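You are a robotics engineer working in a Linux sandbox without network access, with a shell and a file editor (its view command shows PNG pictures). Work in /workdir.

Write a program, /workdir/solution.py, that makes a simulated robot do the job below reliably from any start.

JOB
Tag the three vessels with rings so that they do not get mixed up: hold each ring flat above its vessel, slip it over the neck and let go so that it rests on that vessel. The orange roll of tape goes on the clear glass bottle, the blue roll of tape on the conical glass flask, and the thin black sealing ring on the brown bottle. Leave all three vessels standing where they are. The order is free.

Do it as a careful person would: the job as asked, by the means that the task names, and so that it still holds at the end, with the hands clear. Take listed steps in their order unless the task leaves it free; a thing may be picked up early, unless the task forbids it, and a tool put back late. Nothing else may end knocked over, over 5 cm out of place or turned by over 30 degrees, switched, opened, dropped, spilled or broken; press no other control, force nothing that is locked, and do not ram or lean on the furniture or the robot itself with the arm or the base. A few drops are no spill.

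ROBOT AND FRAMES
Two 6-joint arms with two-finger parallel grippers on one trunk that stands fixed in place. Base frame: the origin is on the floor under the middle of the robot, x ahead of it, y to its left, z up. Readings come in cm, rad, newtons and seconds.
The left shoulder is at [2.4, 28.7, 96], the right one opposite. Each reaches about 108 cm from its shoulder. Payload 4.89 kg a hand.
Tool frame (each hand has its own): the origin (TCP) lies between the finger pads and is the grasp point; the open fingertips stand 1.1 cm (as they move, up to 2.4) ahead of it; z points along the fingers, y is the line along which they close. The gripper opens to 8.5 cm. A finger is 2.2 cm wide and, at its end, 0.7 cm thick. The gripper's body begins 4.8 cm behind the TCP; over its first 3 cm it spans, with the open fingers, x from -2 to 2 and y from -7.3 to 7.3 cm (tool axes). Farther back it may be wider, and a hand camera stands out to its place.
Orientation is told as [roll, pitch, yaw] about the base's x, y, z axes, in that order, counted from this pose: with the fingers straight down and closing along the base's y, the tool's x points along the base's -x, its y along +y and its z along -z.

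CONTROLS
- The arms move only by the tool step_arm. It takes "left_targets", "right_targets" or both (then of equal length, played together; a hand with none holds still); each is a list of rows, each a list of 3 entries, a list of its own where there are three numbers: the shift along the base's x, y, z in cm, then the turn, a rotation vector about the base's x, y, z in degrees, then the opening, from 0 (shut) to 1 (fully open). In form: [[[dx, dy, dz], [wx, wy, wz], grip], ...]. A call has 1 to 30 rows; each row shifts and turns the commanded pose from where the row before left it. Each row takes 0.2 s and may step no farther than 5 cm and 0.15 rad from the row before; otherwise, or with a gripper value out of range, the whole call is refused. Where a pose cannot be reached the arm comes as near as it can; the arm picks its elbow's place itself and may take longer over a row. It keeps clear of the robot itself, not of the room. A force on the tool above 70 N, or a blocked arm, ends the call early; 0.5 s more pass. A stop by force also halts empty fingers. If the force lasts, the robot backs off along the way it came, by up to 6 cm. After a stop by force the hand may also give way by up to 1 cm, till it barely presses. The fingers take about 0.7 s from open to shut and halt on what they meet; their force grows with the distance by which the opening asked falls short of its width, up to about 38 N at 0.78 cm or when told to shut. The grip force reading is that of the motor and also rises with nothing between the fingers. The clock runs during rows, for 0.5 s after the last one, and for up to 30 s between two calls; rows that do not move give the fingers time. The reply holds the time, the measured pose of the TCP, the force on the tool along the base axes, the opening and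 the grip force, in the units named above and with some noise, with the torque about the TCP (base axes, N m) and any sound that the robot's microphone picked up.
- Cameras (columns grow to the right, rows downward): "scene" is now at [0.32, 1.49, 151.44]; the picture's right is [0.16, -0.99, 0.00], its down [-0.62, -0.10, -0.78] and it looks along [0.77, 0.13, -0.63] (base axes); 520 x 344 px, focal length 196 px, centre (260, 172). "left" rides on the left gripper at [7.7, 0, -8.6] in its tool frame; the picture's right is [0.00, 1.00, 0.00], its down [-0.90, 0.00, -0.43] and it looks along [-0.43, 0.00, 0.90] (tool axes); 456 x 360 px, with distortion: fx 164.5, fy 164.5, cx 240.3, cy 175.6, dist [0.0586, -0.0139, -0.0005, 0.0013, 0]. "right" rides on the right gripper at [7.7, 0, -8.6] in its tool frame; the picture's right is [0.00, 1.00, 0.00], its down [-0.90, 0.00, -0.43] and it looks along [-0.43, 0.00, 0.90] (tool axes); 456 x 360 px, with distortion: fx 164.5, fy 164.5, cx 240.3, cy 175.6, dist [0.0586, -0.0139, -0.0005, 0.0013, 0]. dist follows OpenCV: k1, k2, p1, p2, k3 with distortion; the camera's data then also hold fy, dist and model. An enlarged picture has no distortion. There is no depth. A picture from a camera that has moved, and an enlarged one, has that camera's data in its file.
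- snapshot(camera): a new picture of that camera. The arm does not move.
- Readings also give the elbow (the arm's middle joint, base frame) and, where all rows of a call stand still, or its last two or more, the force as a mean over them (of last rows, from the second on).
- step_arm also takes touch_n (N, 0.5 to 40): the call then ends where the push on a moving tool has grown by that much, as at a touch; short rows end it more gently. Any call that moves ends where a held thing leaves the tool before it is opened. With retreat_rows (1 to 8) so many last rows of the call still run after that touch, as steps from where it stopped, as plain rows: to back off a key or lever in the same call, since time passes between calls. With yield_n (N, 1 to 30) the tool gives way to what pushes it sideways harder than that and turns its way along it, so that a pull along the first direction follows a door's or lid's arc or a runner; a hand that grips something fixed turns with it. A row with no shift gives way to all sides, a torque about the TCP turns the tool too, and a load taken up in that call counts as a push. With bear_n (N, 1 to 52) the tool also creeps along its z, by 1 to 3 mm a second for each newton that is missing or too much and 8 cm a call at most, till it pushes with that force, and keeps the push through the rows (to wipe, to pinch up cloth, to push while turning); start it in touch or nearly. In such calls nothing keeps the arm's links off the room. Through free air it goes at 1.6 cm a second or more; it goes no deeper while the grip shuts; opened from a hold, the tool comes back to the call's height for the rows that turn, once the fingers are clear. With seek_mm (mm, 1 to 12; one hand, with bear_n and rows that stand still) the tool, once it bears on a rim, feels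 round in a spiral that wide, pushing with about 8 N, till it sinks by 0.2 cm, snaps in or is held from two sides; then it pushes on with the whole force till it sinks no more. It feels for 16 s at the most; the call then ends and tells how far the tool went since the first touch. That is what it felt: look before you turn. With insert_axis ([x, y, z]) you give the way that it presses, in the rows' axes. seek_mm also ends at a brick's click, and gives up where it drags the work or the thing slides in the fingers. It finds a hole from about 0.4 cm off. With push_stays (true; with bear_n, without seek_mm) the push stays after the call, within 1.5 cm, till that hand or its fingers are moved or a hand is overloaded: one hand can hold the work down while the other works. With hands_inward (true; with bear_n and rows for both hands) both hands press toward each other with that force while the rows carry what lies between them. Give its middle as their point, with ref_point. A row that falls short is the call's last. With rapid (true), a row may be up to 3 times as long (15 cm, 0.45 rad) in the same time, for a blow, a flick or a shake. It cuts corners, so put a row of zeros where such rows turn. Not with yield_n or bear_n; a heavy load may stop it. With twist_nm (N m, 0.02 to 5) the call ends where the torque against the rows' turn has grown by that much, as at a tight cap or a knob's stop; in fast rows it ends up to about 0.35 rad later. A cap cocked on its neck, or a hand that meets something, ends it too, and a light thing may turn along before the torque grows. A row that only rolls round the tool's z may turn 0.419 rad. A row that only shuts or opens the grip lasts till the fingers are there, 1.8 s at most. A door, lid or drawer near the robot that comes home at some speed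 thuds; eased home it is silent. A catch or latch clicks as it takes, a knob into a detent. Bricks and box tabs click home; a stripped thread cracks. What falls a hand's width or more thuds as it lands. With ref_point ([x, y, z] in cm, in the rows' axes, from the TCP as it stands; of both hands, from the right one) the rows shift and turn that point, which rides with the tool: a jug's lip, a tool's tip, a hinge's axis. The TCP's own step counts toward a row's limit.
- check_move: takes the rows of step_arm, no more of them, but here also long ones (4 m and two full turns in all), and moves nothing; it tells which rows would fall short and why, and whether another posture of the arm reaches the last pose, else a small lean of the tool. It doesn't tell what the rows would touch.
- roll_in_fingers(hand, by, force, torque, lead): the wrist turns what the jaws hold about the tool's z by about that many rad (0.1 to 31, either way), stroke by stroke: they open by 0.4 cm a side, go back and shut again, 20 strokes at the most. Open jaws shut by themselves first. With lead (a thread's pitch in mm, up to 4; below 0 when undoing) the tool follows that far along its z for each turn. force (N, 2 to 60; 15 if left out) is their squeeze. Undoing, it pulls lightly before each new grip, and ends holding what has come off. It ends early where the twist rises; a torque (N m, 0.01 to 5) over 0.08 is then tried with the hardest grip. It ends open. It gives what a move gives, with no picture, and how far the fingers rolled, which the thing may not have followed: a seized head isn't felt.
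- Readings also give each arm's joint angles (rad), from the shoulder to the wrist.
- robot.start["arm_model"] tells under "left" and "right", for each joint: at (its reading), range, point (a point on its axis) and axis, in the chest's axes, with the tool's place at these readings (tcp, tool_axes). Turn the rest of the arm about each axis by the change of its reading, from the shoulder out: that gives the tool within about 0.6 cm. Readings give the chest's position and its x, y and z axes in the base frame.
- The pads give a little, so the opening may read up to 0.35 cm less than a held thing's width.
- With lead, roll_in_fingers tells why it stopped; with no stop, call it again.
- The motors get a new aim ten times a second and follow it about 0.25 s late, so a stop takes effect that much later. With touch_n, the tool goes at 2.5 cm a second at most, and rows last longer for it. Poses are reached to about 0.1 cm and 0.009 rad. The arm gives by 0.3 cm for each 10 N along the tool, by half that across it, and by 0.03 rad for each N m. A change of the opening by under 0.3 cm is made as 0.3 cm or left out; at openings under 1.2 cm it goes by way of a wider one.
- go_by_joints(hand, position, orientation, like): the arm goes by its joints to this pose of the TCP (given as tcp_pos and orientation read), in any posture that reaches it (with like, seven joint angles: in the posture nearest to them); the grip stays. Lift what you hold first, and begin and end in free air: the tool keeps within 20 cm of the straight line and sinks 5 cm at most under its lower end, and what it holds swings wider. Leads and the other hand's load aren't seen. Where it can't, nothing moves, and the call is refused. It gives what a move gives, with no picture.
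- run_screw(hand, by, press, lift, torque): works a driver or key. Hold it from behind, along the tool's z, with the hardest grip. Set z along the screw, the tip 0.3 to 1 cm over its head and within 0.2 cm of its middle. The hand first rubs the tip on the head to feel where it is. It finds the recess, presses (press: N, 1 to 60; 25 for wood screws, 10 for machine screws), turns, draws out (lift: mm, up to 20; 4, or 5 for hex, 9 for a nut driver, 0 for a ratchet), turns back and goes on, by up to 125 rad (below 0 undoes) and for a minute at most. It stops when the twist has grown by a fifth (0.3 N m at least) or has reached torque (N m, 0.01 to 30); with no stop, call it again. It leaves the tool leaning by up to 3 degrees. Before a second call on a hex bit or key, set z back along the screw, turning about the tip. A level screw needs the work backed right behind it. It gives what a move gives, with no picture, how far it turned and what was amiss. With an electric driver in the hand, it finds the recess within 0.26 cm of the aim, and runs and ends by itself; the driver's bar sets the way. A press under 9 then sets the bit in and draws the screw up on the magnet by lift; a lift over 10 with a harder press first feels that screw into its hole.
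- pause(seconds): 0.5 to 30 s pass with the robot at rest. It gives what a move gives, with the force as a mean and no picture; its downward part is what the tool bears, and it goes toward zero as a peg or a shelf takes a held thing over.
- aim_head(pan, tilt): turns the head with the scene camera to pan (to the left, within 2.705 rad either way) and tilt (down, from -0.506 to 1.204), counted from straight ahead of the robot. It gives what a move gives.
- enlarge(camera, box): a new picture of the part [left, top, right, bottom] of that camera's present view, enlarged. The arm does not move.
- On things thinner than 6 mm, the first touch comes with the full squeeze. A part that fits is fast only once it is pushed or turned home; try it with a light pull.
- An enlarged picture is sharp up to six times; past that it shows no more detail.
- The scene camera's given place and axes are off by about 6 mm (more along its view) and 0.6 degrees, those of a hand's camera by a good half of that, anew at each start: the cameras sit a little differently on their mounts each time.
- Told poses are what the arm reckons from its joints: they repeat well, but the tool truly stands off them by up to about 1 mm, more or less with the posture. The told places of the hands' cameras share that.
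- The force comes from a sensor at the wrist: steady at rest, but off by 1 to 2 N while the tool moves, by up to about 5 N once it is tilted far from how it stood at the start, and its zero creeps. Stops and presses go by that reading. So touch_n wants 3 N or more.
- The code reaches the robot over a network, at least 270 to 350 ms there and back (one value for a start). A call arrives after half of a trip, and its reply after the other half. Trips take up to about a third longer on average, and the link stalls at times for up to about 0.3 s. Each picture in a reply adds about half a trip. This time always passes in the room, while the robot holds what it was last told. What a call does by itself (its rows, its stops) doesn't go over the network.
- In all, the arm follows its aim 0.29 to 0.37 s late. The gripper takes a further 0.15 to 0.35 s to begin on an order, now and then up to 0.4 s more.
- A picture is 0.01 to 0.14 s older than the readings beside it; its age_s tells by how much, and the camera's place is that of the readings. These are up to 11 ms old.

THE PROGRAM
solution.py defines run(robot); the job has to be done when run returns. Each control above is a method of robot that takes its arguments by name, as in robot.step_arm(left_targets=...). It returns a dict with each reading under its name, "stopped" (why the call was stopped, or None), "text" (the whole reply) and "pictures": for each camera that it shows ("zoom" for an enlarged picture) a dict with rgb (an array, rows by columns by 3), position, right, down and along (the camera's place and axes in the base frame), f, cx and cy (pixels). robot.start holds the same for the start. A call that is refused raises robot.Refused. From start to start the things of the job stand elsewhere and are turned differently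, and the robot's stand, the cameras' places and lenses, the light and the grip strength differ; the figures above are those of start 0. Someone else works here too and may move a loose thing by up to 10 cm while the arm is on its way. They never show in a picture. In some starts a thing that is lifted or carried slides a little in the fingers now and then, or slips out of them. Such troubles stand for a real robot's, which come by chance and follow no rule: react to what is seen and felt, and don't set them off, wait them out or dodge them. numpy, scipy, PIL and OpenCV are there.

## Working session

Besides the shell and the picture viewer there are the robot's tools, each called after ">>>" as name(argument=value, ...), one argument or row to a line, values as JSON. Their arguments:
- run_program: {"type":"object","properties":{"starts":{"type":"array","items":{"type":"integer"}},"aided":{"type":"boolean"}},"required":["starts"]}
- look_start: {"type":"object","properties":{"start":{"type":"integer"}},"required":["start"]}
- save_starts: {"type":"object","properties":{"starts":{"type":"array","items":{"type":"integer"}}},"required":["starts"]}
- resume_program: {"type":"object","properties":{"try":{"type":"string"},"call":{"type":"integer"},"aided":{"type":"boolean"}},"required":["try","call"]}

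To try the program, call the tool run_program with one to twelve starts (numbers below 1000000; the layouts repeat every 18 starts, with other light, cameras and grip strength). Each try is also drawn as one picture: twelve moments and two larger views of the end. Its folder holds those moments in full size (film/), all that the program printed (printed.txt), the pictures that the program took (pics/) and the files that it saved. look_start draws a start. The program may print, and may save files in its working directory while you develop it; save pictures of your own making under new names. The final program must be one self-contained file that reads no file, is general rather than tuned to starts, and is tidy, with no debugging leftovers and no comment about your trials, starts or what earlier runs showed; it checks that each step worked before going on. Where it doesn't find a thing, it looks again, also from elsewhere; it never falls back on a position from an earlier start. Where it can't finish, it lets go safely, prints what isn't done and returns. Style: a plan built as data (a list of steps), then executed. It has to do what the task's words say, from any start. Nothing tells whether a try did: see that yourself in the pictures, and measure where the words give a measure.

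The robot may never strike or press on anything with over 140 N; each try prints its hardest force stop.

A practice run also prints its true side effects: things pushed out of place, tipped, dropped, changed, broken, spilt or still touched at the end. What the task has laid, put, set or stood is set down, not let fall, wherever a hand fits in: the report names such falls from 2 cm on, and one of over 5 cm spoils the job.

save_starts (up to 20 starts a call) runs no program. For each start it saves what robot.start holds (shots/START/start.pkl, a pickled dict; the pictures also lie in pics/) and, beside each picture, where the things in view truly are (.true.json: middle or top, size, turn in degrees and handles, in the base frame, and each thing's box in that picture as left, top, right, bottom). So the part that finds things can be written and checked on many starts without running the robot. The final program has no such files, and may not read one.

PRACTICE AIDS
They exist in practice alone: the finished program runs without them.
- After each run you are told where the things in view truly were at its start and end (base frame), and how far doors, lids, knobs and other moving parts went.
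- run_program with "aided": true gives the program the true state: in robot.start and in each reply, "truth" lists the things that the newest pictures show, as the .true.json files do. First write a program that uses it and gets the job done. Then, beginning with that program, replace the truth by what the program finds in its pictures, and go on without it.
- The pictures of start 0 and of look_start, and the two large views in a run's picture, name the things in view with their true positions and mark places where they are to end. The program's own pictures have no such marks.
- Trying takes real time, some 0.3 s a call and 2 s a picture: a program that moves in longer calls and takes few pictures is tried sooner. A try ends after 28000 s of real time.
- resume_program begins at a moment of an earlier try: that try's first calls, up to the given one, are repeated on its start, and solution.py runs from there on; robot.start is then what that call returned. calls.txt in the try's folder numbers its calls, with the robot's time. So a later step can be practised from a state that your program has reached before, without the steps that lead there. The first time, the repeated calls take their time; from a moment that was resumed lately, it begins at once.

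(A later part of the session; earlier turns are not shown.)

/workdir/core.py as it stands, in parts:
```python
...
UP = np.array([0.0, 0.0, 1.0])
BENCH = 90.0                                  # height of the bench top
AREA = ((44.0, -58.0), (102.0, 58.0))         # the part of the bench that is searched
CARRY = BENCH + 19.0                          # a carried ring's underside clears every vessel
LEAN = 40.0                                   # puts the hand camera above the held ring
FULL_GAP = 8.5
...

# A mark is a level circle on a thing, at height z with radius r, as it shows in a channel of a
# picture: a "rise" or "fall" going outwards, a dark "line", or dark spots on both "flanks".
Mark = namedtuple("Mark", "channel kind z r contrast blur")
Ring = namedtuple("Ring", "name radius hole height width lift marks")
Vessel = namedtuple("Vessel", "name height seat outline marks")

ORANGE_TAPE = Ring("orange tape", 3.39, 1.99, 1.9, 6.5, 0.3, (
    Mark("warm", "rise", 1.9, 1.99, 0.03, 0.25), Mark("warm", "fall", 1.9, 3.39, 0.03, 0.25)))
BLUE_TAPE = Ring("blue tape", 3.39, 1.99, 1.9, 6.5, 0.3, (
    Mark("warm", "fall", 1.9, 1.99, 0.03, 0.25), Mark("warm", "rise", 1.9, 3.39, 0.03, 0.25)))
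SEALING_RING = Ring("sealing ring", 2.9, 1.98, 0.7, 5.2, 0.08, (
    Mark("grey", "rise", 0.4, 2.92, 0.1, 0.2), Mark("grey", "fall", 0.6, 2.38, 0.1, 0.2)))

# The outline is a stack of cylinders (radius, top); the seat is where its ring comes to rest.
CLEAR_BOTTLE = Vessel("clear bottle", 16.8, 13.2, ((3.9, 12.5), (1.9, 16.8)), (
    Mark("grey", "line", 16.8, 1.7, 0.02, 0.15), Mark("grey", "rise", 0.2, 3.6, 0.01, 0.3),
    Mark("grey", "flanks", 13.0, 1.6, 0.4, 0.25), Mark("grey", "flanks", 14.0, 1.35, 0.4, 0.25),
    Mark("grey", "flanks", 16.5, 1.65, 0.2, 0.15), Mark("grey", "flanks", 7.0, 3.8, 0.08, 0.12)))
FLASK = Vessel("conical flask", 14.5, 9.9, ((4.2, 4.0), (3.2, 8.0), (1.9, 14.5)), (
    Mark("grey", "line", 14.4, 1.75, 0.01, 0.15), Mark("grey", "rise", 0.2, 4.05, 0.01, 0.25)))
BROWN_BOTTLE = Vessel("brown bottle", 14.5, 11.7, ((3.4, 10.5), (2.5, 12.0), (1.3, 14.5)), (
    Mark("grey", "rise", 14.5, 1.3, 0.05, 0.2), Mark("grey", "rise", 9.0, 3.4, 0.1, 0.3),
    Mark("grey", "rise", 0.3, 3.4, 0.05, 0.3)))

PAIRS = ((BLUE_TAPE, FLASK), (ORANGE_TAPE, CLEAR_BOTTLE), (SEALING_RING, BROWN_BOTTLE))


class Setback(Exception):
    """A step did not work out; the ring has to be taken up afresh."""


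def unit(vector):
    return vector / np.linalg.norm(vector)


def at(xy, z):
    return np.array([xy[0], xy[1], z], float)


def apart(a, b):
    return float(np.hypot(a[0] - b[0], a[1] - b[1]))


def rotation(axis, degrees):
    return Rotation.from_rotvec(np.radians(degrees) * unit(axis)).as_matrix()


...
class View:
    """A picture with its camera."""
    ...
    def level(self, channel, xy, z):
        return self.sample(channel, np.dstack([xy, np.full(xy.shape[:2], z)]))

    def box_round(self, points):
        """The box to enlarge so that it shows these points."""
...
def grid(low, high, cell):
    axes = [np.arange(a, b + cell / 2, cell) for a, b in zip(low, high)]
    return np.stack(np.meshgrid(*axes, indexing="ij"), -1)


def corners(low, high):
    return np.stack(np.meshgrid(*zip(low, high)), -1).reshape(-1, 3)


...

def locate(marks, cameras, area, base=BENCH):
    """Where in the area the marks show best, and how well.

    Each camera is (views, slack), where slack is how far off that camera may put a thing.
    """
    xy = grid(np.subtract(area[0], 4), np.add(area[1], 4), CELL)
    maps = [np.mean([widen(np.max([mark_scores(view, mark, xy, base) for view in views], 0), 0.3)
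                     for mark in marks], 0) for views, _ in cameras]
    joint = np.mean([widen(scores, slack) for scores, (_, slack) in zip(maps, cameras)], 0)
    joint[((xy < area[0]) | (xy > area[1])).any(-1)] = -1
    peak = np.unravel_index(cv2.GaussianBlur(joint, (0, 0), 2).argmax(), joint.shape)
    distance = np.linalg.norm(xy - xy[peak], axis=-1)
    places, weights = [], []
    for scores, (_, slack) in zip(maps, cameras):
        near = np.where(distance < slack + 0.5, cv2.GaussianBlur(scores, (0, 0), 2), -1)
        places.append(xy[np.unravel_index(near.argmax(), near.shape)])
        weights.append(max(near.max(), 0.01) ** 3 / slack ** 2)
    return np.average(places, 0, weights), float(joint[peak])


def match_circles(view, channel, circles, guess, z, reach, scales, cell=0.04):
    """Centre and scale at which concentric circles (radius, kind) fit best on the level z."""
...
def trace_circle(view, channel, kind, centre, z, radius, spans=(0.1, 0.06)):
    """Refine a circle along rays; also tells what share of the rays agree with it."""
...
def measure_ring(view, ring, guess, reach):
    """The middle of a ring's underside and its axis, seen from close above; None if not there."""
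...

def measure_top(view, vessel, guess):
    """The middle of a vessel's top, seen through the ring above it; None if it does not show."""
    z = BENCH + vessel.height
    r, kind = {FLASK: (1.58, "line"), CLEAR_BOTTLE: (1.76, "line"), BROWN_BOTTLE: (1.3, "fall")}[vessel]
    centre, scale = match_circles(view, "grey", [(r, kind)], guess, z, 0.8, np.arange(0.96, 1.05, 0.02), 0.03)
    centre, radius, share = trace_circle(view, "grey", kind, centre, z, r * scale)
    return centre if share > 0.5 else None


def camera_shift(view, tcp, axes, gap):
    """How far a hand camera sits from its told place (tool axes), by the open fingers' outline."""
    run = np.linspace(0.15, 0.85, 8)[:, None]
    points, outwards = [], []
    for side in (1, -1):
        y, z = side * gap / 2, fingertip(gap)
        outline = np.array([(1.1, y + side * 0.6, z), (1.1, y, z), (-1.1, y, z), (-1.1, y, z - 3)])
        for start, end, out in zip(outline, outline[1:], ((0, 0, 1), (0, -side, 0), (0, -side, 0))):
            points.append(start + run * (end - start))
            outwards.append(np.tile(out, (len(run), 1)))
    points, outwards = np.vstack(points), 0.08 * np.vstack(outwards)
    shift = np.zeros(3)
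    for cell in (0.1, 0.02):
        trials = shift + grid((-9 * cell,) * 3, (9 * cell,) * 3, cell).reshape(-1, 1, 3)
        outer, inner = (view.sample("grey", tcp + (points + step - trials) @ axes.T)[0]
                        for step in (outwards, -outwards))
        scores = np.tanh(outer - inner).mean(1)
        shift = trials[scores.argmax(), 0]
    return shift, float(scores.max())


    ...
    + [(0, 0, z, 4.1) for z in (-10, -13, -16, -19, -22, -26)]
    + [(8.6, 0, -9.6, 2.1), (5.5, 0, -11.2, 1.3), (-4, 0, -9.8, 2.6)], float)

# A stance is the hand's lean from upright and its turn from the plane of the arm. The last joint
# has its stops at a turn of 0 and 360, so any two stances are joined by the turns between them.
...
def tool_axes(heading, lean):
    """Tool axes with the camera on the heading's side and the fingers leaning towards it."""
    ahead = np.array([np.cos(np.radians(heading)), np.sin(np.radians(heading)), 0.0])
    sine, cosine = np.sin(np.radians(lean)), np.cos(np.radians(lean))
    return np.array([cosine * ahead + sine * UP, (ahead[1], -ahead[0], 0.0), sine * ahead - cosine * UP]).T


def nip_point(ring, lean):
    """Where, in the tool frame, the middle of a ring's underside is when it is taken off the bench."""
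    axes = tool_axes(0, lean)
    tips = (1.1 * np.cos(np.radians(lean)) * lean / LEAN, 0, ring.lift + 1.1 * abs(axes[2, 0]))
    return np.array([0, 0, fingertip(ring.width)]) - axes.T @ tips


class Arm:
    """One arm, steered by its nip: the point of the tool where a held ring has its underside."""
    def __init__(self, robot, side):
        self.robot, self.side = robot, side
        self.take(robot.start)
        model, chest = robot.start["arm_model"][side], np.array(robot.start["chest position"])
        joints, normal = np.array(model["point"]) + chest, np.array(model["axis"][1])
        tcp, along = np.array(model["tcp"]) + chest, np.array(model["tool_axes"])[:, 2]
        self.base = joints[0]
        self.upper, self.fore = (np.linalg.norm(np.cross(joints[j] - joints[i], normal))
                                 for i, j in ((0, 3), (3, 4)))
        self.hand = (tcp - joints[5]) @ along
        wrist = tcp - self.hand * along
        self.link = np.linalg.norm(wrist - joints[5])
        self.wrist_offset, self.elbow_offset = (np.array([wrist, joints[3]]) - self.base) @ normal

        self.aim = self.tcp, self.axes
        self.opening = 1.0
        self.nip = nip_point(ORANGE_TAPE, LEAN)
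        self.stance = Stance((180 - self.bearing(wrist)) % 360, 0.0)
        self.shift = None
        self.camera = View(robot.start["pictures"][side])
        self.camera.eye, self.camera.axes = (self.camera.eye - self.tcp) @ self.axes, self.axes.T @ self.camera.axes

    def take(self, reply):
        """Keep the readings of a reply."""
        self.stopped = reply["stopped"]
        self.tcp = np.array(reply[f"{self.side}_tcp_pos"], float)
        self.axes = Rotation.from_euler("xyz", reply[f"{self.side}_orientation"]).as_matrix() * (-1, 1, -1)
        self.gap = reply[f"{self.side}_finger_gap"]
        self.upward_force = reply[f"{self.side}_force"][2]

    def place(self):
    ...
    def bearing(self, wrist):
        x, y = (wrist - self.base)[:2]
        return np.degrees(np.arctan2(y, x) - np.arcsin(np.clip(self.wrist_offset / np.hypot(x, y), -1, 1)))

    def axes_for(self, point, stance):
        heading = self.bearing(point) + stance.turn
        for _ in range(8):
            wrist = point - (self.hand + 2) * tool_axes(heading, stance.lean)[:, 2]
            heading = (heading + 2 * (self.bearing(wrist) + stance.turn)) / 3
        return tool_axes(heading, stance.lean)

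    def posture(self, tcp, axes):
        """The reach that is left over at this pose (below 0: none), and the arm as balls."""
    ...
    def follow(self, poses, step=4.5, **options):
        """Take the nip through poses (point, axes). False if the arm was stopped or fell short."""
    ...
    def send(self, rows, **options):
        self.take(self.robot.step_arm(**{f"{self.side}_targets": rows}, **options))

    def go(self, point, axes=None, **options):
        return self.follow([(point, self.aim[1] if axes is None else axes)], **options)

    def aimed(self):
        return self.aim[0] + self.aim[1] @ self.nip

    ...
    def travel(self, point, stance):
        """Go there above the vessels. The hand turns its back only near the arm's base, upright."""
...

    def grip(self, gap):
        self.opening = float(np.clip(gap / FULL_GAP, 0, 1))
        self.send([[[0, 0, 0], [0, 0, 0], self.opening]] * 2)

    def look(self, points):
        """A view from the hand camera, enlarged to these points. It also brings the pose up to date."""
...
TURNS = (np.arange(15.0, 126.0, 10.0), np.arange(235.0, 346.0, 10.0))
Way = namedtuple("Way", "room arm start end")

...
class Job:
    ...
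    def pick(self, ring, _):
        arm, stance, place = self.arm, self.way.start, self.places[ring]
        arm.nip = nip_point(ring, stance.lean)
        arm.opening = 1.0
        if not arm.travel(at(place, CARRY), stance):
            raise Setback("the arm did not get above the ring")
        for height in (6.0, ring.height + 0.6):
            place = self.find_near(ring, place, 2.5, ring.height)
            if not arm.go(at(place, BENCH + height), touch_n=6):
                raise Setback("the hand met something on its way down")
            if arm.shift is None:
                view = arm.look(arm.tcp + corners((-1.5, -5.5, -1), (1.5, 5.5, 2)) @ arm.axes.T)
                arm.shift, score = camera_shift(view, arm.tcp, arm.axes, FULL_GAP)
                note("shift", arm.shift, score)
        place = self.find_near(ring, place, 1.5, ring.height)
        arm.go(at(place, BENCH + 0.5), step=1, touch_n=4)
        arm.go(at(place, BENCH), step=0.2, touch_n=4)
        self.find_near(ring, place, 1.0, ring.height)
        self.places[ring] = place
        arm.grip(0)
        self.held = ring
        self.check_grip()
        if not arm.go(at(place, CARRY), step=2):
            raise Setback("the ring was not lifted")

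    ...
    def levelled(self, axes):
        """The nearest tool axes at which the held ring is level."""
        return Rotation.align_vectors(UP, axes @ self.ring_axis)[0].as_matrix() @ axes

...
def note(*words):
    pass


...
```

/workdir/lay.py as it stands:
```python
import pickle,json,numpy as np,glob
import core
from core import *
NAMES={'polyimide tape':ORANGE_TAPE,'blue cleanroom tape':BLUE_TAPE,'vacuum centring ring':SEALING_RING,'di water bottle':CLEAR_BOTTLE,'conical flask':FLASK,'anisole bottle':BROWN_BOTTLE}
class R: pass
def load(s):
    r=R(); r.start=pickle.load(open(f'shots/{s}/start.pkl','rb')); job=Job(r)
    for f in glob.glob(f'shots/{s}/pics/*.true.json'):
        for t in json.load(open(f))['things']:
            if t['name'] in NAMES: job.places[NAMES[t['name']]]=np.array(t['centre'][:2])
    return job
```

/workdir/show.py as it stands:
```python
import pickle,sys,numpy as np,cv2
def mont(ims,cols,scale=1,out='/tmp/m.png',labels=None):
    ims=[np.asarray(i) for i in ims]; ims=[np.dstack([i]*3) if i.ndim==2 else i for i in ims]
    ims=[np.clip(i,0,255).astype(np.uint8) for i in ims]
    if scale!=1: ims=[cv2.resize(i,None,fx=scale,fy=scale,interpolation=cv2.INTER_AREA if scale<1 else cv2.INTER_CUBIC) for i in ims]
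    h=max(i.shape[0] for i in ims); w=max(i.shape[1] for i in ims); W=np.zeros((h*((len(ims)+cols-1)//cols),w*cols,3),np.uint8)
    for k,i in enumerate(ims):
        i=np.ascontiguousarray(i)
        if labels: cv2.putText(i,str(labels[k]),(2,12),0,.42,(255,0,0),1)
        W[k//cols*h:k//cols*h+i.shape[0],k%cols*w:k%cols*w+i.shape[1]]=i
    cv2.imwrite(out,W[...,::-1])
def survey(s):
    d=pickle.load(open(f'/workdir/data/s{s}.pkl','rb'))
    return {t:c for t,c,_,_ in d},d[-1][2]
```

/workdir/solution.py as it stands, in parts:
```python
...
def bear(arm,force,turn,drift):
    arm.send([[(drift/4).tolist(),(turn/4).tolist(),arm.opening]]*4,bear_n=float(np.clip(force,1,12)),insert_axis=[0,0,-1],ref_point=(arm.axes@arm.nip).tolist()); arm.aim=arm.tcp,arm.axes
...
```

View /tmp/m.png

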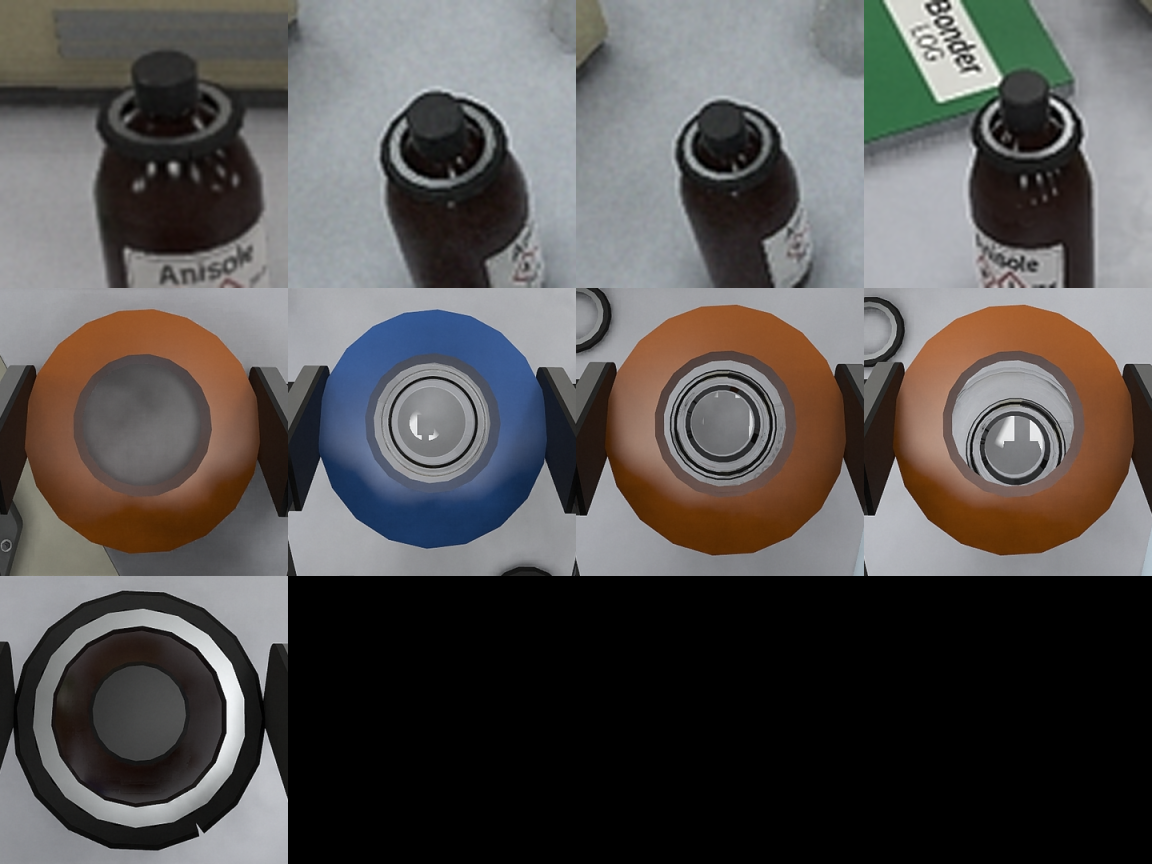

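```bash
cd /workdir && python3 - <<'E'
import pickle,numpy as np,cv2
from show import mont
P=pickle.load(open('runs/016_start19/pics.pkl','rb'))
from core import *
ims=[]
for i,ves,c in ((16,FLASK,(82.08,-4.25)),(15,FLASK,(82.10,-4.29)),(34,CLEAR_BOTTLE,(76.65,-31.44)),(33,CLEAR_BOTTLE,(76.70,-31.47)),(50,BROWN_BOTTLE,(76.91,15.70)),(49,BROWN_BOTTLE,(76.87,15.69))):
    v=View(P[i][2]); from core import unit
    ax=None
    # the camera shift used in that run
    tool=v.axes@np.array([[0,1,0],[-.9,0,-.43],[-.43,0,.9]]); v.eye=v.eye+tool@np.array([-.32,-.2,.12])
    z=BENCH+ves.height; c=np.array(c)
    a=np.linspace(0,2*np.pi,90,endpoint=False); rr=np.arange(.9,2.3,.04)
    pr=v.level('grey',c+np.c_[np.cos(a),np.sin(a)][:,None]*rr[:,None],z)[0]
    print(ves.name,' '.join('%.2f:%.2f'%(r,m) for r,m in zip(rr,np.median(pr,0))))
    ims.append((v.level('grey',c+grid((-2.5,-2.5),(2.5,2.5),.0125),z)[0]-2.8)*90)
mont(ims,3,.9)
E
```

```text
conical flask 0.90:4.97 0.94:4.97 0.98:4.96 1.02:4.95 1.06:4.95 1.10:4.94 1.14:4.94 1.18:4.95 1.22:4.98 1.26:5.11 1.30:5.16 1.34:5.16 1.38:5.16 1.42:5.16 1.46:5.13 1.50:5.13 1.54:3.66 1.58:3.51 1.62:4.18 1.66:5.26 1.70:5.09 1.74:5.09 1.78:5.11 1.82:5.18 1.86:4.98 1.90:4.99 1.94:5.13 1.98:5.11 2.02:5.11 2.06:5.11 2.10:5.03 2.14:4.66 2.18:4.61 2.22:4.63 2.26:4.63
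conical flask 0.90:4.96 0.94:4.94 0.98:4.93 1.02:4.93 1.06:4.93 1.10:4.92 1.14:4.92 1.18:4.92 1.22:4.91 1.26:5.09 1.30:5.12 1.34:5.13 1.38:5.12 1.42:5.13 1.46:5.12 1.50:5.12 1.54:3.77 1.58:3.36 1.62:4.05 1.66:5.24 1.70:5.05 1.74:5.07 1.78:5.08 1.82:5.15 1.86:4.91 1.90:4.91 1.94:5.11 1.98:5.09 2.02:5.08 2.06:5.02 2.10:4.97 2.14:4.92 2.18:4.92 2.22:4.89 2.26:4.87
clear bottle 0.90:4.85 0.94:4.86 0.98:4.86 1.02:4.92 1.06:5.04 1.10:4.89 1.14:4.07 1.18:4.09 1.22:4.12 1.26:3.97 1.30:4.76 1.34:5.21 1.38:5.02 1.42:5.05 1.46:5.09 1.50:5.06 1.54:5.12 1.58:5.09 1.62:3.44 1.66:3.52 1.70:3.63 1.74:5.13 1.78:5.15 1.82:3.38 1.86:4.95 1.90:5.14 1.94:5.13 1.98:5.13 2.02:5.11 2.06:5.02 2.10:4.95 2.14:4.63 2.18:4.59 2.22:4.54 2.26:4.55
clear bottle 0.90:5.09 0.94:5.19 0.98:5.07 1.02:4.90 1.06:4.87 1.10:4.81 1.14:4.31 1.18:4.22 1.22:4.31 1.26:4.37 1.30:4.58 1.34:4.82 1.38:5.07 1.42:5.19 1.46:5.14 1.50:5.18 1.54:4.96 1.58:4.78 1.62:4.76 1.66:4.35 1.70:4.52 1.74:4.68 1.78:4.76 1.82:4.77 1.86:4.69 1.90:4.77 1.94:5.12 1.98:5.10 2.02:5.04 2.06:5.05 2.10:4.94 2.14:4.92 2.18:4.87 2.22:4.89 2.26:4.87
brown bottle 0.90:4.39 0.94:4.39 0.98:4.38 1.02:4.37 1.06:4.38 1.10:4.37 1.14:4.39 1.18:3.73 1.22:3.68 1.26:3.66 1.30:3.73 1.34:3.75 1.38:3.78 1.42:3.78 1.46:3.79 1.50:3.78 1.54:3.80 1.58:3.80 1.62:3.84 1.66:3.88 1.70:3.90 1.74:3.93 1.78:3.97 1.82:3.98 1.86:4.01 1.90:4.06 1.94:4.10 1.98:4.12 2.02:4.17 2.06:4.19 2.10:3.70 2.14:3.59 2.18:3.58 2.22:5.06 2.26:5.29
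brown bottle 0.90:4.30 0.94:4.29 0.98:4.29 1.02:4.30 1.06:4.29 1.10:4.28 1.14:4.32 1.18:3.79 1.22:3.73 1.26:3.74 1.30:3.64 1.34:3.66 1.38:3.67 1.42:3.66 1.46:3.68 1.50:3.69 1.54:3.72 1.58:3.72 1.62:3.75 1.66:3.78 1.70:3.81 1.74:3.84 1.78:3.85 1.82:3.87 1.86:3.91 1.90:3.95 1.94:3.98 1.98:4.02 2.02:4.00 2.06:3.97 2.10:3.85 2.14:3.92 2.18:4.08 2.22:4.18 2.26:4.25
```

View /tmp/m.png

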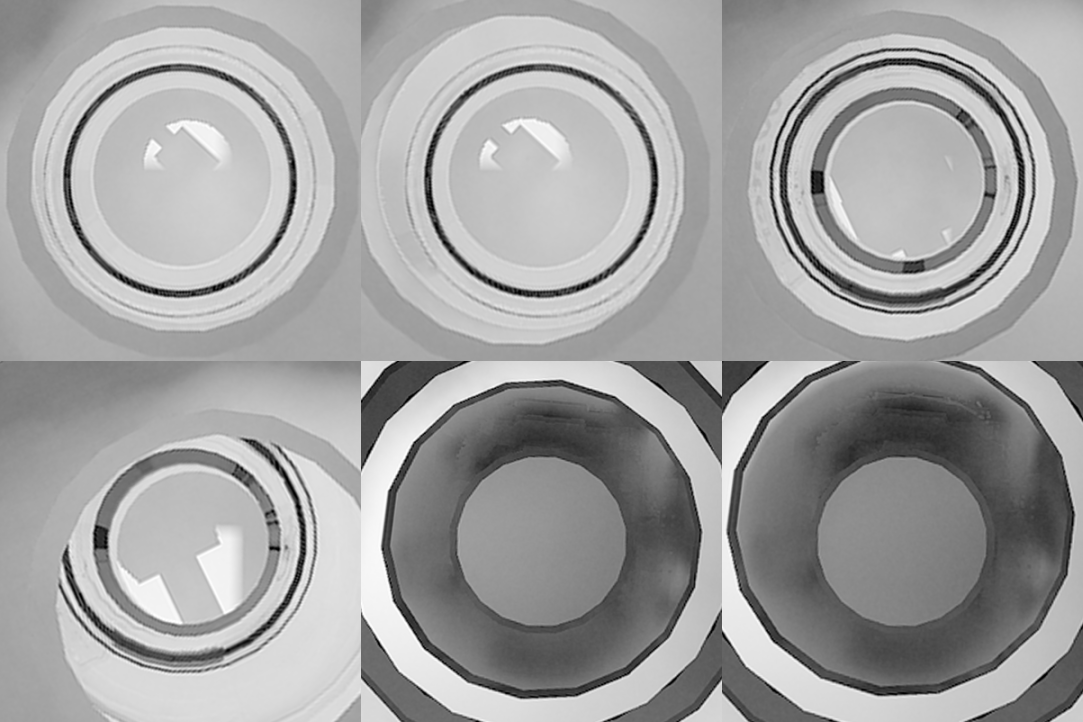

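```bash
cd /workdir && python3 - <<'E'
s=open('p1_things.py').read()
a=s.index('# A mark is a level'); b=s.index('PAIRS = ')
s=s[:a]+'''# A mark is a level circle on a thing, at height z with radius r, as it shows in a channel of a
# picture: a "rise" or "fall" going outwards, a dark "line", or dark spots on both "flanks".
# A thing counts as found where its marks score at least "sure".
Mark = namedtuple("Mark", "channel kind z r contrast blur")

# A ring is "width" wide in the grip and is taken with the fingertips "lift" above the bench.
# It shows by its "marks" where it lies free, and by its "worn" marks on its vessel.
Ring = namedtuple("Ring", "name radius hole height width lift sure marks worn")
ORANGE = (Mark("warm", "rise", 1.9, 1.99, 0.03, 0.25), Mark("warm", "fall", 1.9, 3.39, 0.03, 0.25))
BLUE = (Mark("warm", "fall", 1.9, 1.99, 0.03, 0.25), Mark("warm", "rise", 1.9, 3.39, 0.03, 0.25))
ORANGE_TAPE = Ring("orange tape", 3.39, 1.99, 1.9, 6.5, 0.3, 0.45, ORANGE, ORANGE)
BLUE_TAPE = Ring("blue tape", 3.39, 1.99, 1.9, 6.5, 0.3, 0.42, BLUE, BLUE)
SEALING_RING = Ring(
    "sealing ring", 2.9, 1.98, 0.7, 5.4, 0.08, 0.5,
    (Mark("grey", "rise", 0.4, 2.92, 0.1, 0.2), Mark("grey", "fall", 0.6, 2.38, 0.1, 0.2)),
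    (Mark("grey", "rise", 0.6, 1.95, 0.1, 0.15), Mark("grey", "fall", 0.6, 2.42, 0.1, 0.15)))

# A vessel's outline is a stack of cylinders (radius, top). Its ring comes to rest at the height
# "seat". Its "mouth" is the circles (radius, kind) that its top shows from straight above.
Vessel = namedtuple("Vessel", "name height seat outline mouth sure marks")
CLEAR_BOTTLE = Vessel(
    "clear bottle", 16.8, 13.2, ((3.9, 12.5), (1.9, 16.8)), ((1.82, "line"), (1.66, "line")), 0.3,
    (Mark("grey", "line", 16.8, 1.7, 0.02, 0.15), Mark("grey", "rise", 0.2, 3.6, 0.01, 0.3),
     Mark("grey", "flanks", 13.0, 1.6, 0.4, 0.25), Mark("grey", "flanks", 14.0, 1.35, 0.4, 0.25),
     Mark("grey", "flanks", 16.5, 1.65, 0.2, 0.15), Mark("grey", "flanks", 7.0, 3.8, 0.08, 0.12)))
FLASK = Vessel(
    "conical flask", 14.5, 9.9, ((4.2, 4.0), (3.2, 8.0), (1.9, 14.5)), ((1.58, "line"),), 0.52,
    (Mark("grey", "line", 14.4, 1.75, 0.01, 0.15), Mark("grey", "rise", 0.2, 4.05, 0.01, 0.25)))
BROWN_BOTTLE = Vessel(
    "brown bottle", 14.5, 11.7, ((3.4, 10.5), (2.5, 12.0), (1.3, 14.5)), ((1.17, "fall"),), 0.45,
    (Mark("grey", "rise", 14.5, 1.3, 0.05, 0.2), Mark("grey", "rise", 9.0, 3.4, 0.1, 0.3),
     Mark("grey", "rise", 0.3, 3.4, 0.05, 0.3)))

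'''+s[b:]
open('p1_things.py','w').write(s)

s=open('p2_vision.py').read()
s=s.replace('''def locate(marks, cameras, area, base=BENCH):
    """Where in the area the marks show best, and how well.
''','''def locate(marks, cameras, area, base=BENCH, taken=()):
    """Where in the area, away from the places taken, the marks show best, and how well.
''')
s=s.replace('''.any(-1)] = -1
''','''.any(-1)] = -1
    for place in taken:
        joint[np.linalg.norm(xy - place, axis=-1) < 4.5] = -1
''')
a=s.index('def measure_top'); b=s.index('def camera_shift')
s=s[:a]+'''def measure_top(view, vessel, guess, reach):
    """The middle of a vessel's top, seen through the ring above it; None if it does not show."""
    z = BENCH + vessel.height
    centre, scale = match_circles(view, "grey", vessel.mouth, guess, z, reach, np.arange(0.96, 1.05, 0.02), 0.03)
    radius, kind = vessel.mouth[0]
    centre, _, share = trace_circle(view, "grey", kind, centre, z, radius * scale, (0.08, 0.06))
    note("share", share, scale)
    return centre if share > 0.5 else None


'''+s[b:]
open('p2_vision.py','w').write(s)

s=open('p3_arm.py').read()
s=s.replace('''    def grip(self, gap):''','''    def bear(self, force, turn, drift=(0, 0, 0)):
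        """Press the nip down with this force while it turns (a rotation vector) and drifts."""
        row = [np.divide(drift, 4).tolist(), np.divide(turn, 4).tolist(), self.opening]
        self.send([row] * 4, bear_n=float(max(self.idle_force + force, 1)), insert_axis=[0, 0, -1],
                  ref_point=(self.axes @ self.nip).tolist())
        self.aim = self.tcp, self.axes

    def tare(self):
        """Note what the force sensor reads while the tool touches nothing."""
        self.idle_force = self.robot.pause(seconds=0.5)[f"{self.side}_force"][2]

    def grip(self, gap):''')
s=s.replace('''        self.upward_force = reply[f"{self.side}_force"][2]
''','')
s=s.replace('''        self.shift = None
''','''        self.idle_force = 0.0
        self.shift = None
''')
open('p3_arm.py','w').write(s)
E
cat > p4_job.py <<'E'
# ---------------------------------------------------------------- the bench

ROOMY = 3.0                                   # more clearance than this counts for nothing
TIGHT = 1.2                                   # with less, the ring is first moved to a freer spot
TURNS = (np.arange(15.0, 146.0, 10.0), np.arange(215.0, 346.0, 10.0))
OUTLOOKS = ((45.0, 43.0, 140.0, 46.0), (52.0, 24.0, 134.0, 36.0), (66.0, 46.0, 136.0, 42.0))   # x, y, z, lean
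Way = namedtuple("Way", "room arm start end")


class Bench:
    """What was last seen on the bench, and the room that it leaves for a hand."""

    def __init__(self, robot, arms):
        self.robot, self.arms = robot, arms
        self.places = {}
        self.tagged = set()                   # the rings that rest on their vessels

    def withdraw(self, outlook=OUTLOOKS[0]):
        """Raise both hands to where their cameras overlook the bench from either side."""
        x, y, z, lean = outlook
        for arm in self.arms:
            point = np.array([x, np.sign(arm.base[1]) * y, z])
            heading = np.degrees(np.arctan2(-point[1], np.mean(AREA, 0)[0] - x))
            wrist = point - (arm.hand + 2) * tool_axes(heading, lean)[:, 2]
            if apart(arm.aimed(), point) > 2:
                arm.travel(point, Stance((heading - arm.bearing(wrist)) % 360, lean))

    def cameras(self):
        (near, right), (far, left) = AREA
        halves = [corners((near + 8, a, BENCH), (far - 10, b, CARRY - 2))
                  for a, b in ((right + 12, 3), (-3, left - 12))]
        self.robot.aim_head(pan=0.0, tilt=0.7)
        wide = View(self.robot.snapshot(camera="scene")["pictures"]["scene"])
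        zooms = [self.robot.enlarge(camera="scene", box=wide.box_round(half)) for half in halves]
        return [([View(zoom["pictures"]["zoom"]) for zoom in zooms], 1.8)] + [
            ([arm.look(half) for half in halves], 1.0) for arm in self.arms]

    def survey(self):
        """Find all six things afresh, from further outlooks as long as one is missing."""
        self.places, self.tagged = {}, set()
        for outlook in OUTLOOKS:
            self.withdraw(outlook)
            cameras = self.cameras()
            for vessel in (BROWN_BOTTLE, FLASK, CLEAR_BOTTLE):
                self.find(vessel, cameras)
            for ring, vessel in PAIRS:
                if ring not in self.places and vessel in self.places:
                    near = (self.places[vessel] - 2, self.places[vessel] + 2)
                    place, score = locate(ring.worn, cameras, near, BENCH + vessel.seat)
                    note("worn", ring.name, place, score)
                    if score >= ring.sure:
                        self.places[ring] = self.places[vessel] = place
                        self.tagged.add(ring)
                self.find(ring, cameras)
            if len(self.places) == 2 * len(PAIRS):
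                break
        self.withdraw()

    def find(self, thing, cameras):
        if thing not in self.places:
            taken = [self.places[vessel] for _, vessel in PAIRS if vessel in self.places]
            place, score = locate(thing.marks, cameras, AREA, taken=taken)
            note("found", thing.name, place, score)
            if score >= thing.sure:
                self.places[thing] = place

    def obstacles(self, exempt):
        """The other things as cylinders (x, y, radius, top)."""
        cylinders = [(0.0, 0.0, 0.0, BENCH)]
        for ring, vessel in PAIRS:
            base = vessel.seat * (ring in self.tagged)
            for thing, outline in ((vessel, vessel.outline), (ring, [(ring.radius, base + ring.height)])):
                if thing in self.places and thing not in exempt:
                    cylinders += [(*self.places[thing], radius, BENCH + top) for radius, top in outline]
        return np.array(cylinders)

    def room(self, arm, tcp, axes, cylinders):
        """The least room round the arm at this pose: to the things, the bench and what stands behind."""
        spare, balls = arm.posture(tcp, axes)
        spare = min(spare, arm.posture(at(tcp, CARRY + 6), axes)[0])
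        if spare < 1.5:
            return -np.inf
        beside = np.linalg.norm(balls[:, None, :2] - cylinders[:, :2], axis=-1) - cylinders[:, 2]
        above = balls[:, 2:3] - cylinders[:, 3]
        gaps = np.where((beside > 0) & (above > 0), np.hypot(beside, above), np.maximum(beside, above))
        back = max(place[0] for place in self.places.values()) + 8 + ROOMY
        body = balls[FINGER_BALLS:]
        return min((gaps - balls[:, 3:]).min(), (back - balls[:, 0] - balls[:, 3]).min(),
                   (body[:, 2] - body[:, 3]).min() - BENCH, 1 + spare / 4, ROOMY)

    def best_stance(self, arm, ring, point, turns, leans=(LEAN,), exempt=(), twists=(0,)):
        """The roomiest and easiest stance for holding the ring at this point: (room, stance)."""
        cylinders = self.obstacles((ring, *exempt))
        rated = []
        for stance in (Stance(turn, lean) for turn in turns for lean in leans):
            nip = nip_point(ring, stance.lean)
            poses = [rotation(UP, twist) @ arm.axes_for(point, stance) for twist in twists]
            room = min(self.room(arm, point - axes @ nip, axes, cylinders) for axes in poses)
            awkward = abs(min(stance.turn, 360 - stance.turn) - 40) + apart(point, arm.base)
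            rated.append((room - awkward / 300, stance))
        return max(rated)

    def best_way(self, ring, vessel):
        """The arm and its stances for taking the ring and for putting it on."""
        ways = []
        for arm in self.arms:
            for turns in TURNS:
                start = self.best_stance(arm, ring, at(self.places[ring], BENCH), turns)
                end = self.best_stance(arm, ring, at(self.places[vessel], BENCH + vessel.seat), turns,
                                       exempt=[vessel], twists=(-10, 10))
                ways.append(Way(min(start[0], end[0]) + (start[0] + end[0]) / 100, arm, start[1], end[1]))
        return max(ways, key=lambda way: way.room)

    def free_spot(self, ring):
        """A spot among the things, near the ring's last place, that has room all round."""
        places, cylinders = np.array(list(self.places.values())), self.obstacles([ring])
        spots = grid(places.min(0), places.max(0), 1.0).reshape(-1, 2)
        free = (np.linalg.norm(spots[:, None] - cylinders[:, :2], axis=-1) - cylinders[:, 2]).min(1)
        return spots[(np.minimum(free, 11) - np.linalg.norm(spots - self.places[ring], axis=1) / 10).argmax()]


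# ---------------------------------------------------------------- the job

HOOKINGS = 12                                 # tries at getting a tape over a lip, in one grip
GRIPS = 5                                     # tries at each ring


class Job:
    def __init__(self, robot):
        self.bench = Bench(robot, [Arm(robot, side) for side in ("left", "right")])
        self.arm, self.way = self.bench.arms[0], None
        self.held = None                      # the ring in the hand
        self.ring_axis = None                 # its axis in the tool frame
        self.top = None                       # the middle of the top of its vessel

    # ---- taking a ring up and putting it down

    def make_room(self, ring, vessel):
        """Move a ring that lies too close to its neighbours to a freer spot, with a steeper hand."""
        bench = self.bench
        way = bench.best_way(ring, vessel)
        if way.room < TIGHT:
            here = at(bench.places[ring], BENCH)
            (room, stance), arm = max(((bench.best_stance(arm, ring, here, np.concatenate(TURNS), (0, 20, LEAN)), arm)
                                       for arm in bench.arms), key=lambda option: option[0])
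            note("relay", way.room, room, stance, arm.side)
            if room > max(way.room, 0):
                self.arm = arm
                self.grasp(ring, stance)
                self.put_down()
                bench.survey()

    def pick(self, ring, vessel):
        if ring not in self.bench.places or vessel not in self.bench.places:
            raise Setback("it is out of sight")
        self.way = self.bench.best_way(ring, vessel)
        note("way", self.way.room, self.way.arm.side, self.way.start, self.way.end)
        if self.way.room < 0:
            raise Setback("there is no room for the hand")
        self.arm = self.way.arm
        self.grasp(ring, self.way.start)

    def grasp(self, ring, stance):
        """Go down round the ring in stages, with a look before each, shut the fingers and lift."""
        arm, place = self.arm, self.bench.places[ring]
        arm.nip = nip_point(ring, stance.lean)
        if not arm.travel(at(place, CARRY), stance):
            raise Setback("the hand did not get above it")
        for height, reach, step in ((6.0, 2.5, 4.5), (ring.height + 0.6, 1.5, 4.5), (0.0, 1.0, 0.3)):
            place = self.find_near(ring, place, reach)
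            stops = [(at(place, z), arm.aim[1]) for z in (arm.aimed()[2], BENCH + height)]
            if not arm.follow(stops, step=step, touch_n=4) and arm.place()[2] > BENCH + 0.3:
                raise Setback("the hand met something on its way down")
            if arm.shift is None:
                view = arm.look(arm.tcp + corners((-1.5, -5.5, -1), (1.5, 5.5, 2)) @ arm.axes.T)
                arm.shift, score = camera_shift(view, arm.tcp, arm.axes, FULL_GAP)
                note("shift", arm.shift, score)
        if apart(self.find_near(ring, place, 1.5), place) > 0.5:
            raise Setback("it is not between the fingers")
        self.bench.places[ring] = place
        arm.grip(0)
        self.held = ring
        self.check_grip()
        self.move(at(place, CARRY), step=2)

    def find_near(self, ring, guess, reach):
        half = reach + 5
        view = self.arm.look(corners(at(guess - half, BENCH), at(guess + half, BENCH + ring.height)))
        place, score = locate(ring.marks, [([view], 0.3)], (guess - reach, guess + reach))
        note("near", ring.name, place, score, place - guess)
        if score < 0.6:
            raise Setback("it is no longer where it was")
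        return place

    def check_grip(self):
        if abs(self.arm.gap - self.held.width) > 1.0:
            self.held = None
            raise Setback("it is not in the fingers")

    def move(self, point, axes=None, **options):
        """Move the held ring through free air."""
        arrived = self.arm.go(point, axes, **options)
        self.check_grip()
        if not arrived:
            raise Setback("the hand was stopped on its way")

    def put_down(self):
        """Lay the held ring on a free spot of the bench."""
        arm, ring, lean = self.arm, self.held, self.arm.stance.lean
        spot = self.bench.free_spot(ring)
        _, stance = self.bench.best_stance(arm, ring, at(spot, BENCH), TURNS[int(arm.stance.turn > 180)], [lean])
        note("put down", spot, stance)
        arm.go(at(arm.aimed(), max(arm.aimed()[2], CARRY)), step=1)
        if arm.travel(at(spot, CARRY), stance) and arm.go(at(spot, BENCH + 1.5), touch_n=5):
            arm.go(at(spot, BENCH - 0.8), step=0.2, touch_n=3)
        self.let_go()

    def let_go(self, *_):
        arm = self.arm
        arm.grip(FULL_GAP)
        self.held = None
        arm.go(at(arm.aimed(), max(arm.aimed()[2], CARRY + 1)), step=1.5)

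    # ---- putting it on

    def carry(self, ring, vessel):
        self.top = at(self.bench.places[vessel], BENCH + vessel.height)
        arrived = self.arm.travel(self.top + 5 * UP, self.way.end)
        self.check_grip()
        if not arrived:
            raise Setback("the hand did not get above the vessel")
        self.ring_axis = UP @ self.arm.axes
        self.centre_over(vessel, self.arm.aim[1], (5.0, 2.0, 0.8))

    def centre_over(self, vessel, axes, heights):
        """Bring the ring down through these heights over the vessel, looking through it at each."""
        arm, ring = self.arm, self.held
        for height in heights:
            self.move(self.top + height * UP, self.levelled(axes), step=1)
            face = arm.place() + ring.height * UP
            view = arm.look(corners(face - (3, 3, 0), face + (3, 3, 0)))
            seen = measure_ring(view, ring, arm.place(), 1.2)
            if seen is not None:
                arm.nip, self.ring_axis = (seen[0] - arm.tcp) @ arm.axes, seen[1] @ arm.axes
                note("gauge", arm.nip, seen[1][:2] * 57.3)
            top = measure_top(view, vessel, self.top, 0.6 + height / 4)
            note("top", top, None if top is None else top - self.top[:2])
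            if top is not None:
                self.top[:2] = top
        if seen is None:
            raise Setback("it sits askew in the fingers")
        if top is None:
            raise Setback("the vessel's top does not show through it")

    def levelled(self, axes):
        """The nearest tool axes at which the held ring is level."""
        return Rotation.align_vectors(UP, axes @ self.ring_axis)[0].as_matrix() @ axes

    def depth(self):
        """How far the ring's underside is below the vessel's top."""
        return self.top[2] - self.arm.place()[2]

    def sink(self, depth, force, step=0.15):
        """Go straight down to this depth or to a touch. True if nothing was in the way."""
        arm = self.arm
        free = self.depth() >= depth or arm.go(at(arm.aimed(), self.top[2] - depth), step=step, touch_n=force)
        self.check_grip()
        return free

    def thread(self, ring, vessel):
        """Get the ring over the vessel's lip."""
        arm = self.arm
        square = self.levelled(arm.aim[1])
        if ring.hole - vessel.outline[-1][0] > 0.3:
            self.move(self.top + 0.8 * UP, square)
            if not self.sink(1.2, 3, step=0.3):
                raise Setback("it caught on the vessel's top")
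            return
        self.move(self.top + 0.8 * UP + 0.35 * unit(at(square[:, 1], 0)), square)
        if self.sink(0.8, 3, step=0.12):
            raise Setback("the vessel's lip is not under it")
        note("RIM", -self.depth())
        self.top[2] = arm.place()[2]
        for attempt in range(HOOKINGS):
            sense, side = (-1) ** attempt, (-1) ** (attempt // 2)
            axes = rotation(UP, -7 * sense) @ square
            self.move(at(arm.aimed(), self.top[2] + 0.8), step=0.2)
            self.centre_over(vessel, axes, (0.8,))
            arm.tare()
            self.hook(self.levelled(axes), side, sense, 5 if attempt % 3 == 2 else 8)
            passed = self.press_on(sense)
            note("TRIAL", (vessel.name,), "PASS" if passed else "fail", attempt, -self.depth())
            if passed:
                return
            self.top[:2] = arm.place()[:2]
        raise Setback("it does not go over the lip")

    def hook(self, axes, side, sense, dip):
        """A tape fits its lip closely: dip one side over the lip, then roll it level with a light twist."""
        arm = self.arm
        low = side * unit(at(axes[:, 1], 0))
        hinge = np.cross(UP, low)
        path = ((0.25, 0.7, 10), (0.25, 0.12, 10), (-0.15, 0.12, 10), (-0.15, -0.1, dip))
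        arm.follow([(self.top + aside * low + up * UP, rotation(hinge, tilt) @ axes) for aside, up, tilt in path],
                   step=0.15, touch_n=3)
        for _ in range(4):
            self.check_grip()
            arm.bear(2.5, 4 * sense * UP - 1.2 * hinge, -0.05 * low)
            note("roll", -self.depth())
            if self.depth() > 0.3:
                break
        arm.go(at(self.top, arm.aimed()[2]), self.levelled(rotation(UP, -2 * sense) @ arm.aim[1]))

    def press_on(self, sense):
        """Push the level ring on, with a wiggle where it binds part way. False if it sits on the lip."""
        for wiggle in range(5):
            if self.sink(1.1, 5 + 2 * wiggle) or self.depth() > 0.8:
                return True
            if self.depth() < 0.15 + 0.06 * wiggle:
                break
            note("wiggle", -self.depth())
            self.arm.bear(4 + wiggle, 3 * sense * (-1) ** wiggle * UP)
        return False

    def lower(self, ring, vessel):
        """Go down the neck until the vessel takes the ring's weight."""
        seat = vessel.height - vessel.seat
        for wiggle in range(6):
            if self.sink(seat + 1.2, 4 + 2 * wiggle, step=0.25):
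                raise Setback("the vessel is not under it")
            note("lowered", seat - self.depth())
            if self.depth() > seat - 0.7:
                break
            self.arm.bear(4, 4 * (-1) ** wiggle * UP)

    def confirm(self, ring, vessel):
        self.bench.survey()
        if ring not in self.bench.tagged:
            raise Setback("it is not on its vessel")

    def recover(self):
        """Free the hand and look over the bench again."""
        if self.held:
            self.put_down()
        else:
            self.let_go()
        self.bench.survey()


# ---------------------------------------------------------------- the plan

Step = namedtuple("Step", "action ring vessel")
ACTIONS = (Job.make_room, Job.pick, Job.carry, Job.thread, Job.lower, Job.let_go, Job.confirm)


def make_plan(bench, setbacks):
    """The steps for the rings that are still to do; those with fewer setbacks come first."""
    pairs = [(ring, vessel) for ring, vessel in PAIRS if ring not in bench.tagged and setbacks[ring] < GRIPS
             and ring in bench.places and vessel in bench.places]
    pairs.sort(key=lambda pair: setbacks[pair[0]])
    return [Step(action, ring, vessel) for ring, vessel in pairs for action in ACTIONS]


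def run(robot):
    job = Job(robot)
    setbacks = {ring: 0 for ring, _ in PAIRS}
    job.bench.survey()
    while plan := make_plan(job.bench, setbacks):
        try:
            for step in plan:
                step.action(job, step.ring, step.vessel)
        except (Setback, robot.Refused) as setback:
            print(f"Setback with the {step.ring.name}: {setback}.")
            note("SETBACK", step.ring.name, setback)
            setbacks[step.ring] += 1
            job.recover()
    for ring, vessel in PAIRS:
        if ring not in job.bench.tagged:
            print(f"Not done: the {ring.name} is not on the {vessel.name}.")
E
python3 - <<'E'
s=open('/workdir/p3_arm.py').read()
s=s.replace('''(-4, 0, -9.8, 2.6)], float)
''','''(-4, 0, -9.8, 2.6)], float)
FINGER_BALLS = 12
''')
open('/workdir/p3_arm.py','w').write(s)
E
cat > mk.sh <<'E'
cat p1_things.py p2_vision.py p3_arm.py p4_job.py > full.py
grep -v '^ *note(' full.py > final.py
cp full.py core.py; printf '\ndef note(*w): pass\n' >> core.py
cat full.py hook.py > solution.py
E
sh mk.sh; python3 - <<'E'
import re
s=open('/workdir/lay.py').read().replace('job.places[','job.bench.places[')
open('/workdir/lay.py','w').write(s)
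E
cat > t_lay.py <<'E'
from lay import *
import time
for s in range(18):
    job=load(s); b=job.bench; out=[]
    for ring,vessel in PAIRS:
        w=b.best_way(ring,vessel); out.append('%s %.1f %s %d>%d'%(ring.name[:3],w.room,w.arm.side[0],w.start.turn,w.end.turn))
        b.tagged.add(ring); b.places[ring]=b.places[vessel]
    print(s,' | '.join(out))
E
time python3 t_lay.py
```

```text
0 blu 2.8 l 325>325 | ora 2.8 r 45>45 | sea 2.7 r 85>45
1 blu 2.7 r 45>45 | ora 2.8 r 45>45 | sea 1.9 l 15>45
2 blu 2.8 l 45>45 | ora 2.8 r 45>45 | sea 2.8 l 45>45
3 blu 2.4 l 95>45 | ora 2.8 r 45>45 | sea 2.0 r 45>25
4 blu 2.8 l 45>35 | ora 2.8 r 45>45 | sea 2.8 l 45>45
5 blu 2.8 r 55>35 | ora 2.8 r 45>45 | sea 2.8 l 45>45
6 blu 2.8 l 45>45 | ora 2.5 r 105>45 | sea 2.8 r 45>45
7 blu 2.8 r 45>45 | ora 1.5 r 275>325 | sea 2.7 r 85>45
8 blu 2.8 l 325>325 | ora 2.8 r 45>45 | sea 2.8 r 45>45
9 blu 2.3 r 15>95 | ora 2.8 r 45>45 | sea 2.8 l 45>45
10 blu 2.7 l 325>325 | ora 2.6 r 315>325 | sea 2.7 l 305>325
11 blu 2.8 r 325>325 | ora 2.8 l 325>325 | sea 2.7 r 45>45
12 blu 1.9 r 15>45 | ora 2.8 r 45>45 | sea 2.7 l 35>45
13 blu 2.8 l 325>325 | ora 2.8 r 45>45 | sea 2.7 r 45>45
14 blu 2.2 l 325>325 | ora 2.8 r 45>45 | sea 2.8 r 45>45
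15 blu 2.8 l 325>325 | ora 2.8 r 45>45 | sea -0.6 r 115>35
16 blu 2.8 r 45>45 | ora 2.8 r 45>45 | sea 2.8 l 45>45
17 blu 2.7 l 325>325 | ora 2.8 r 325>325 | sea 2.8 r 45>45
real	0m4.163s
user	0m4.212s
sys	0m0.064s
```

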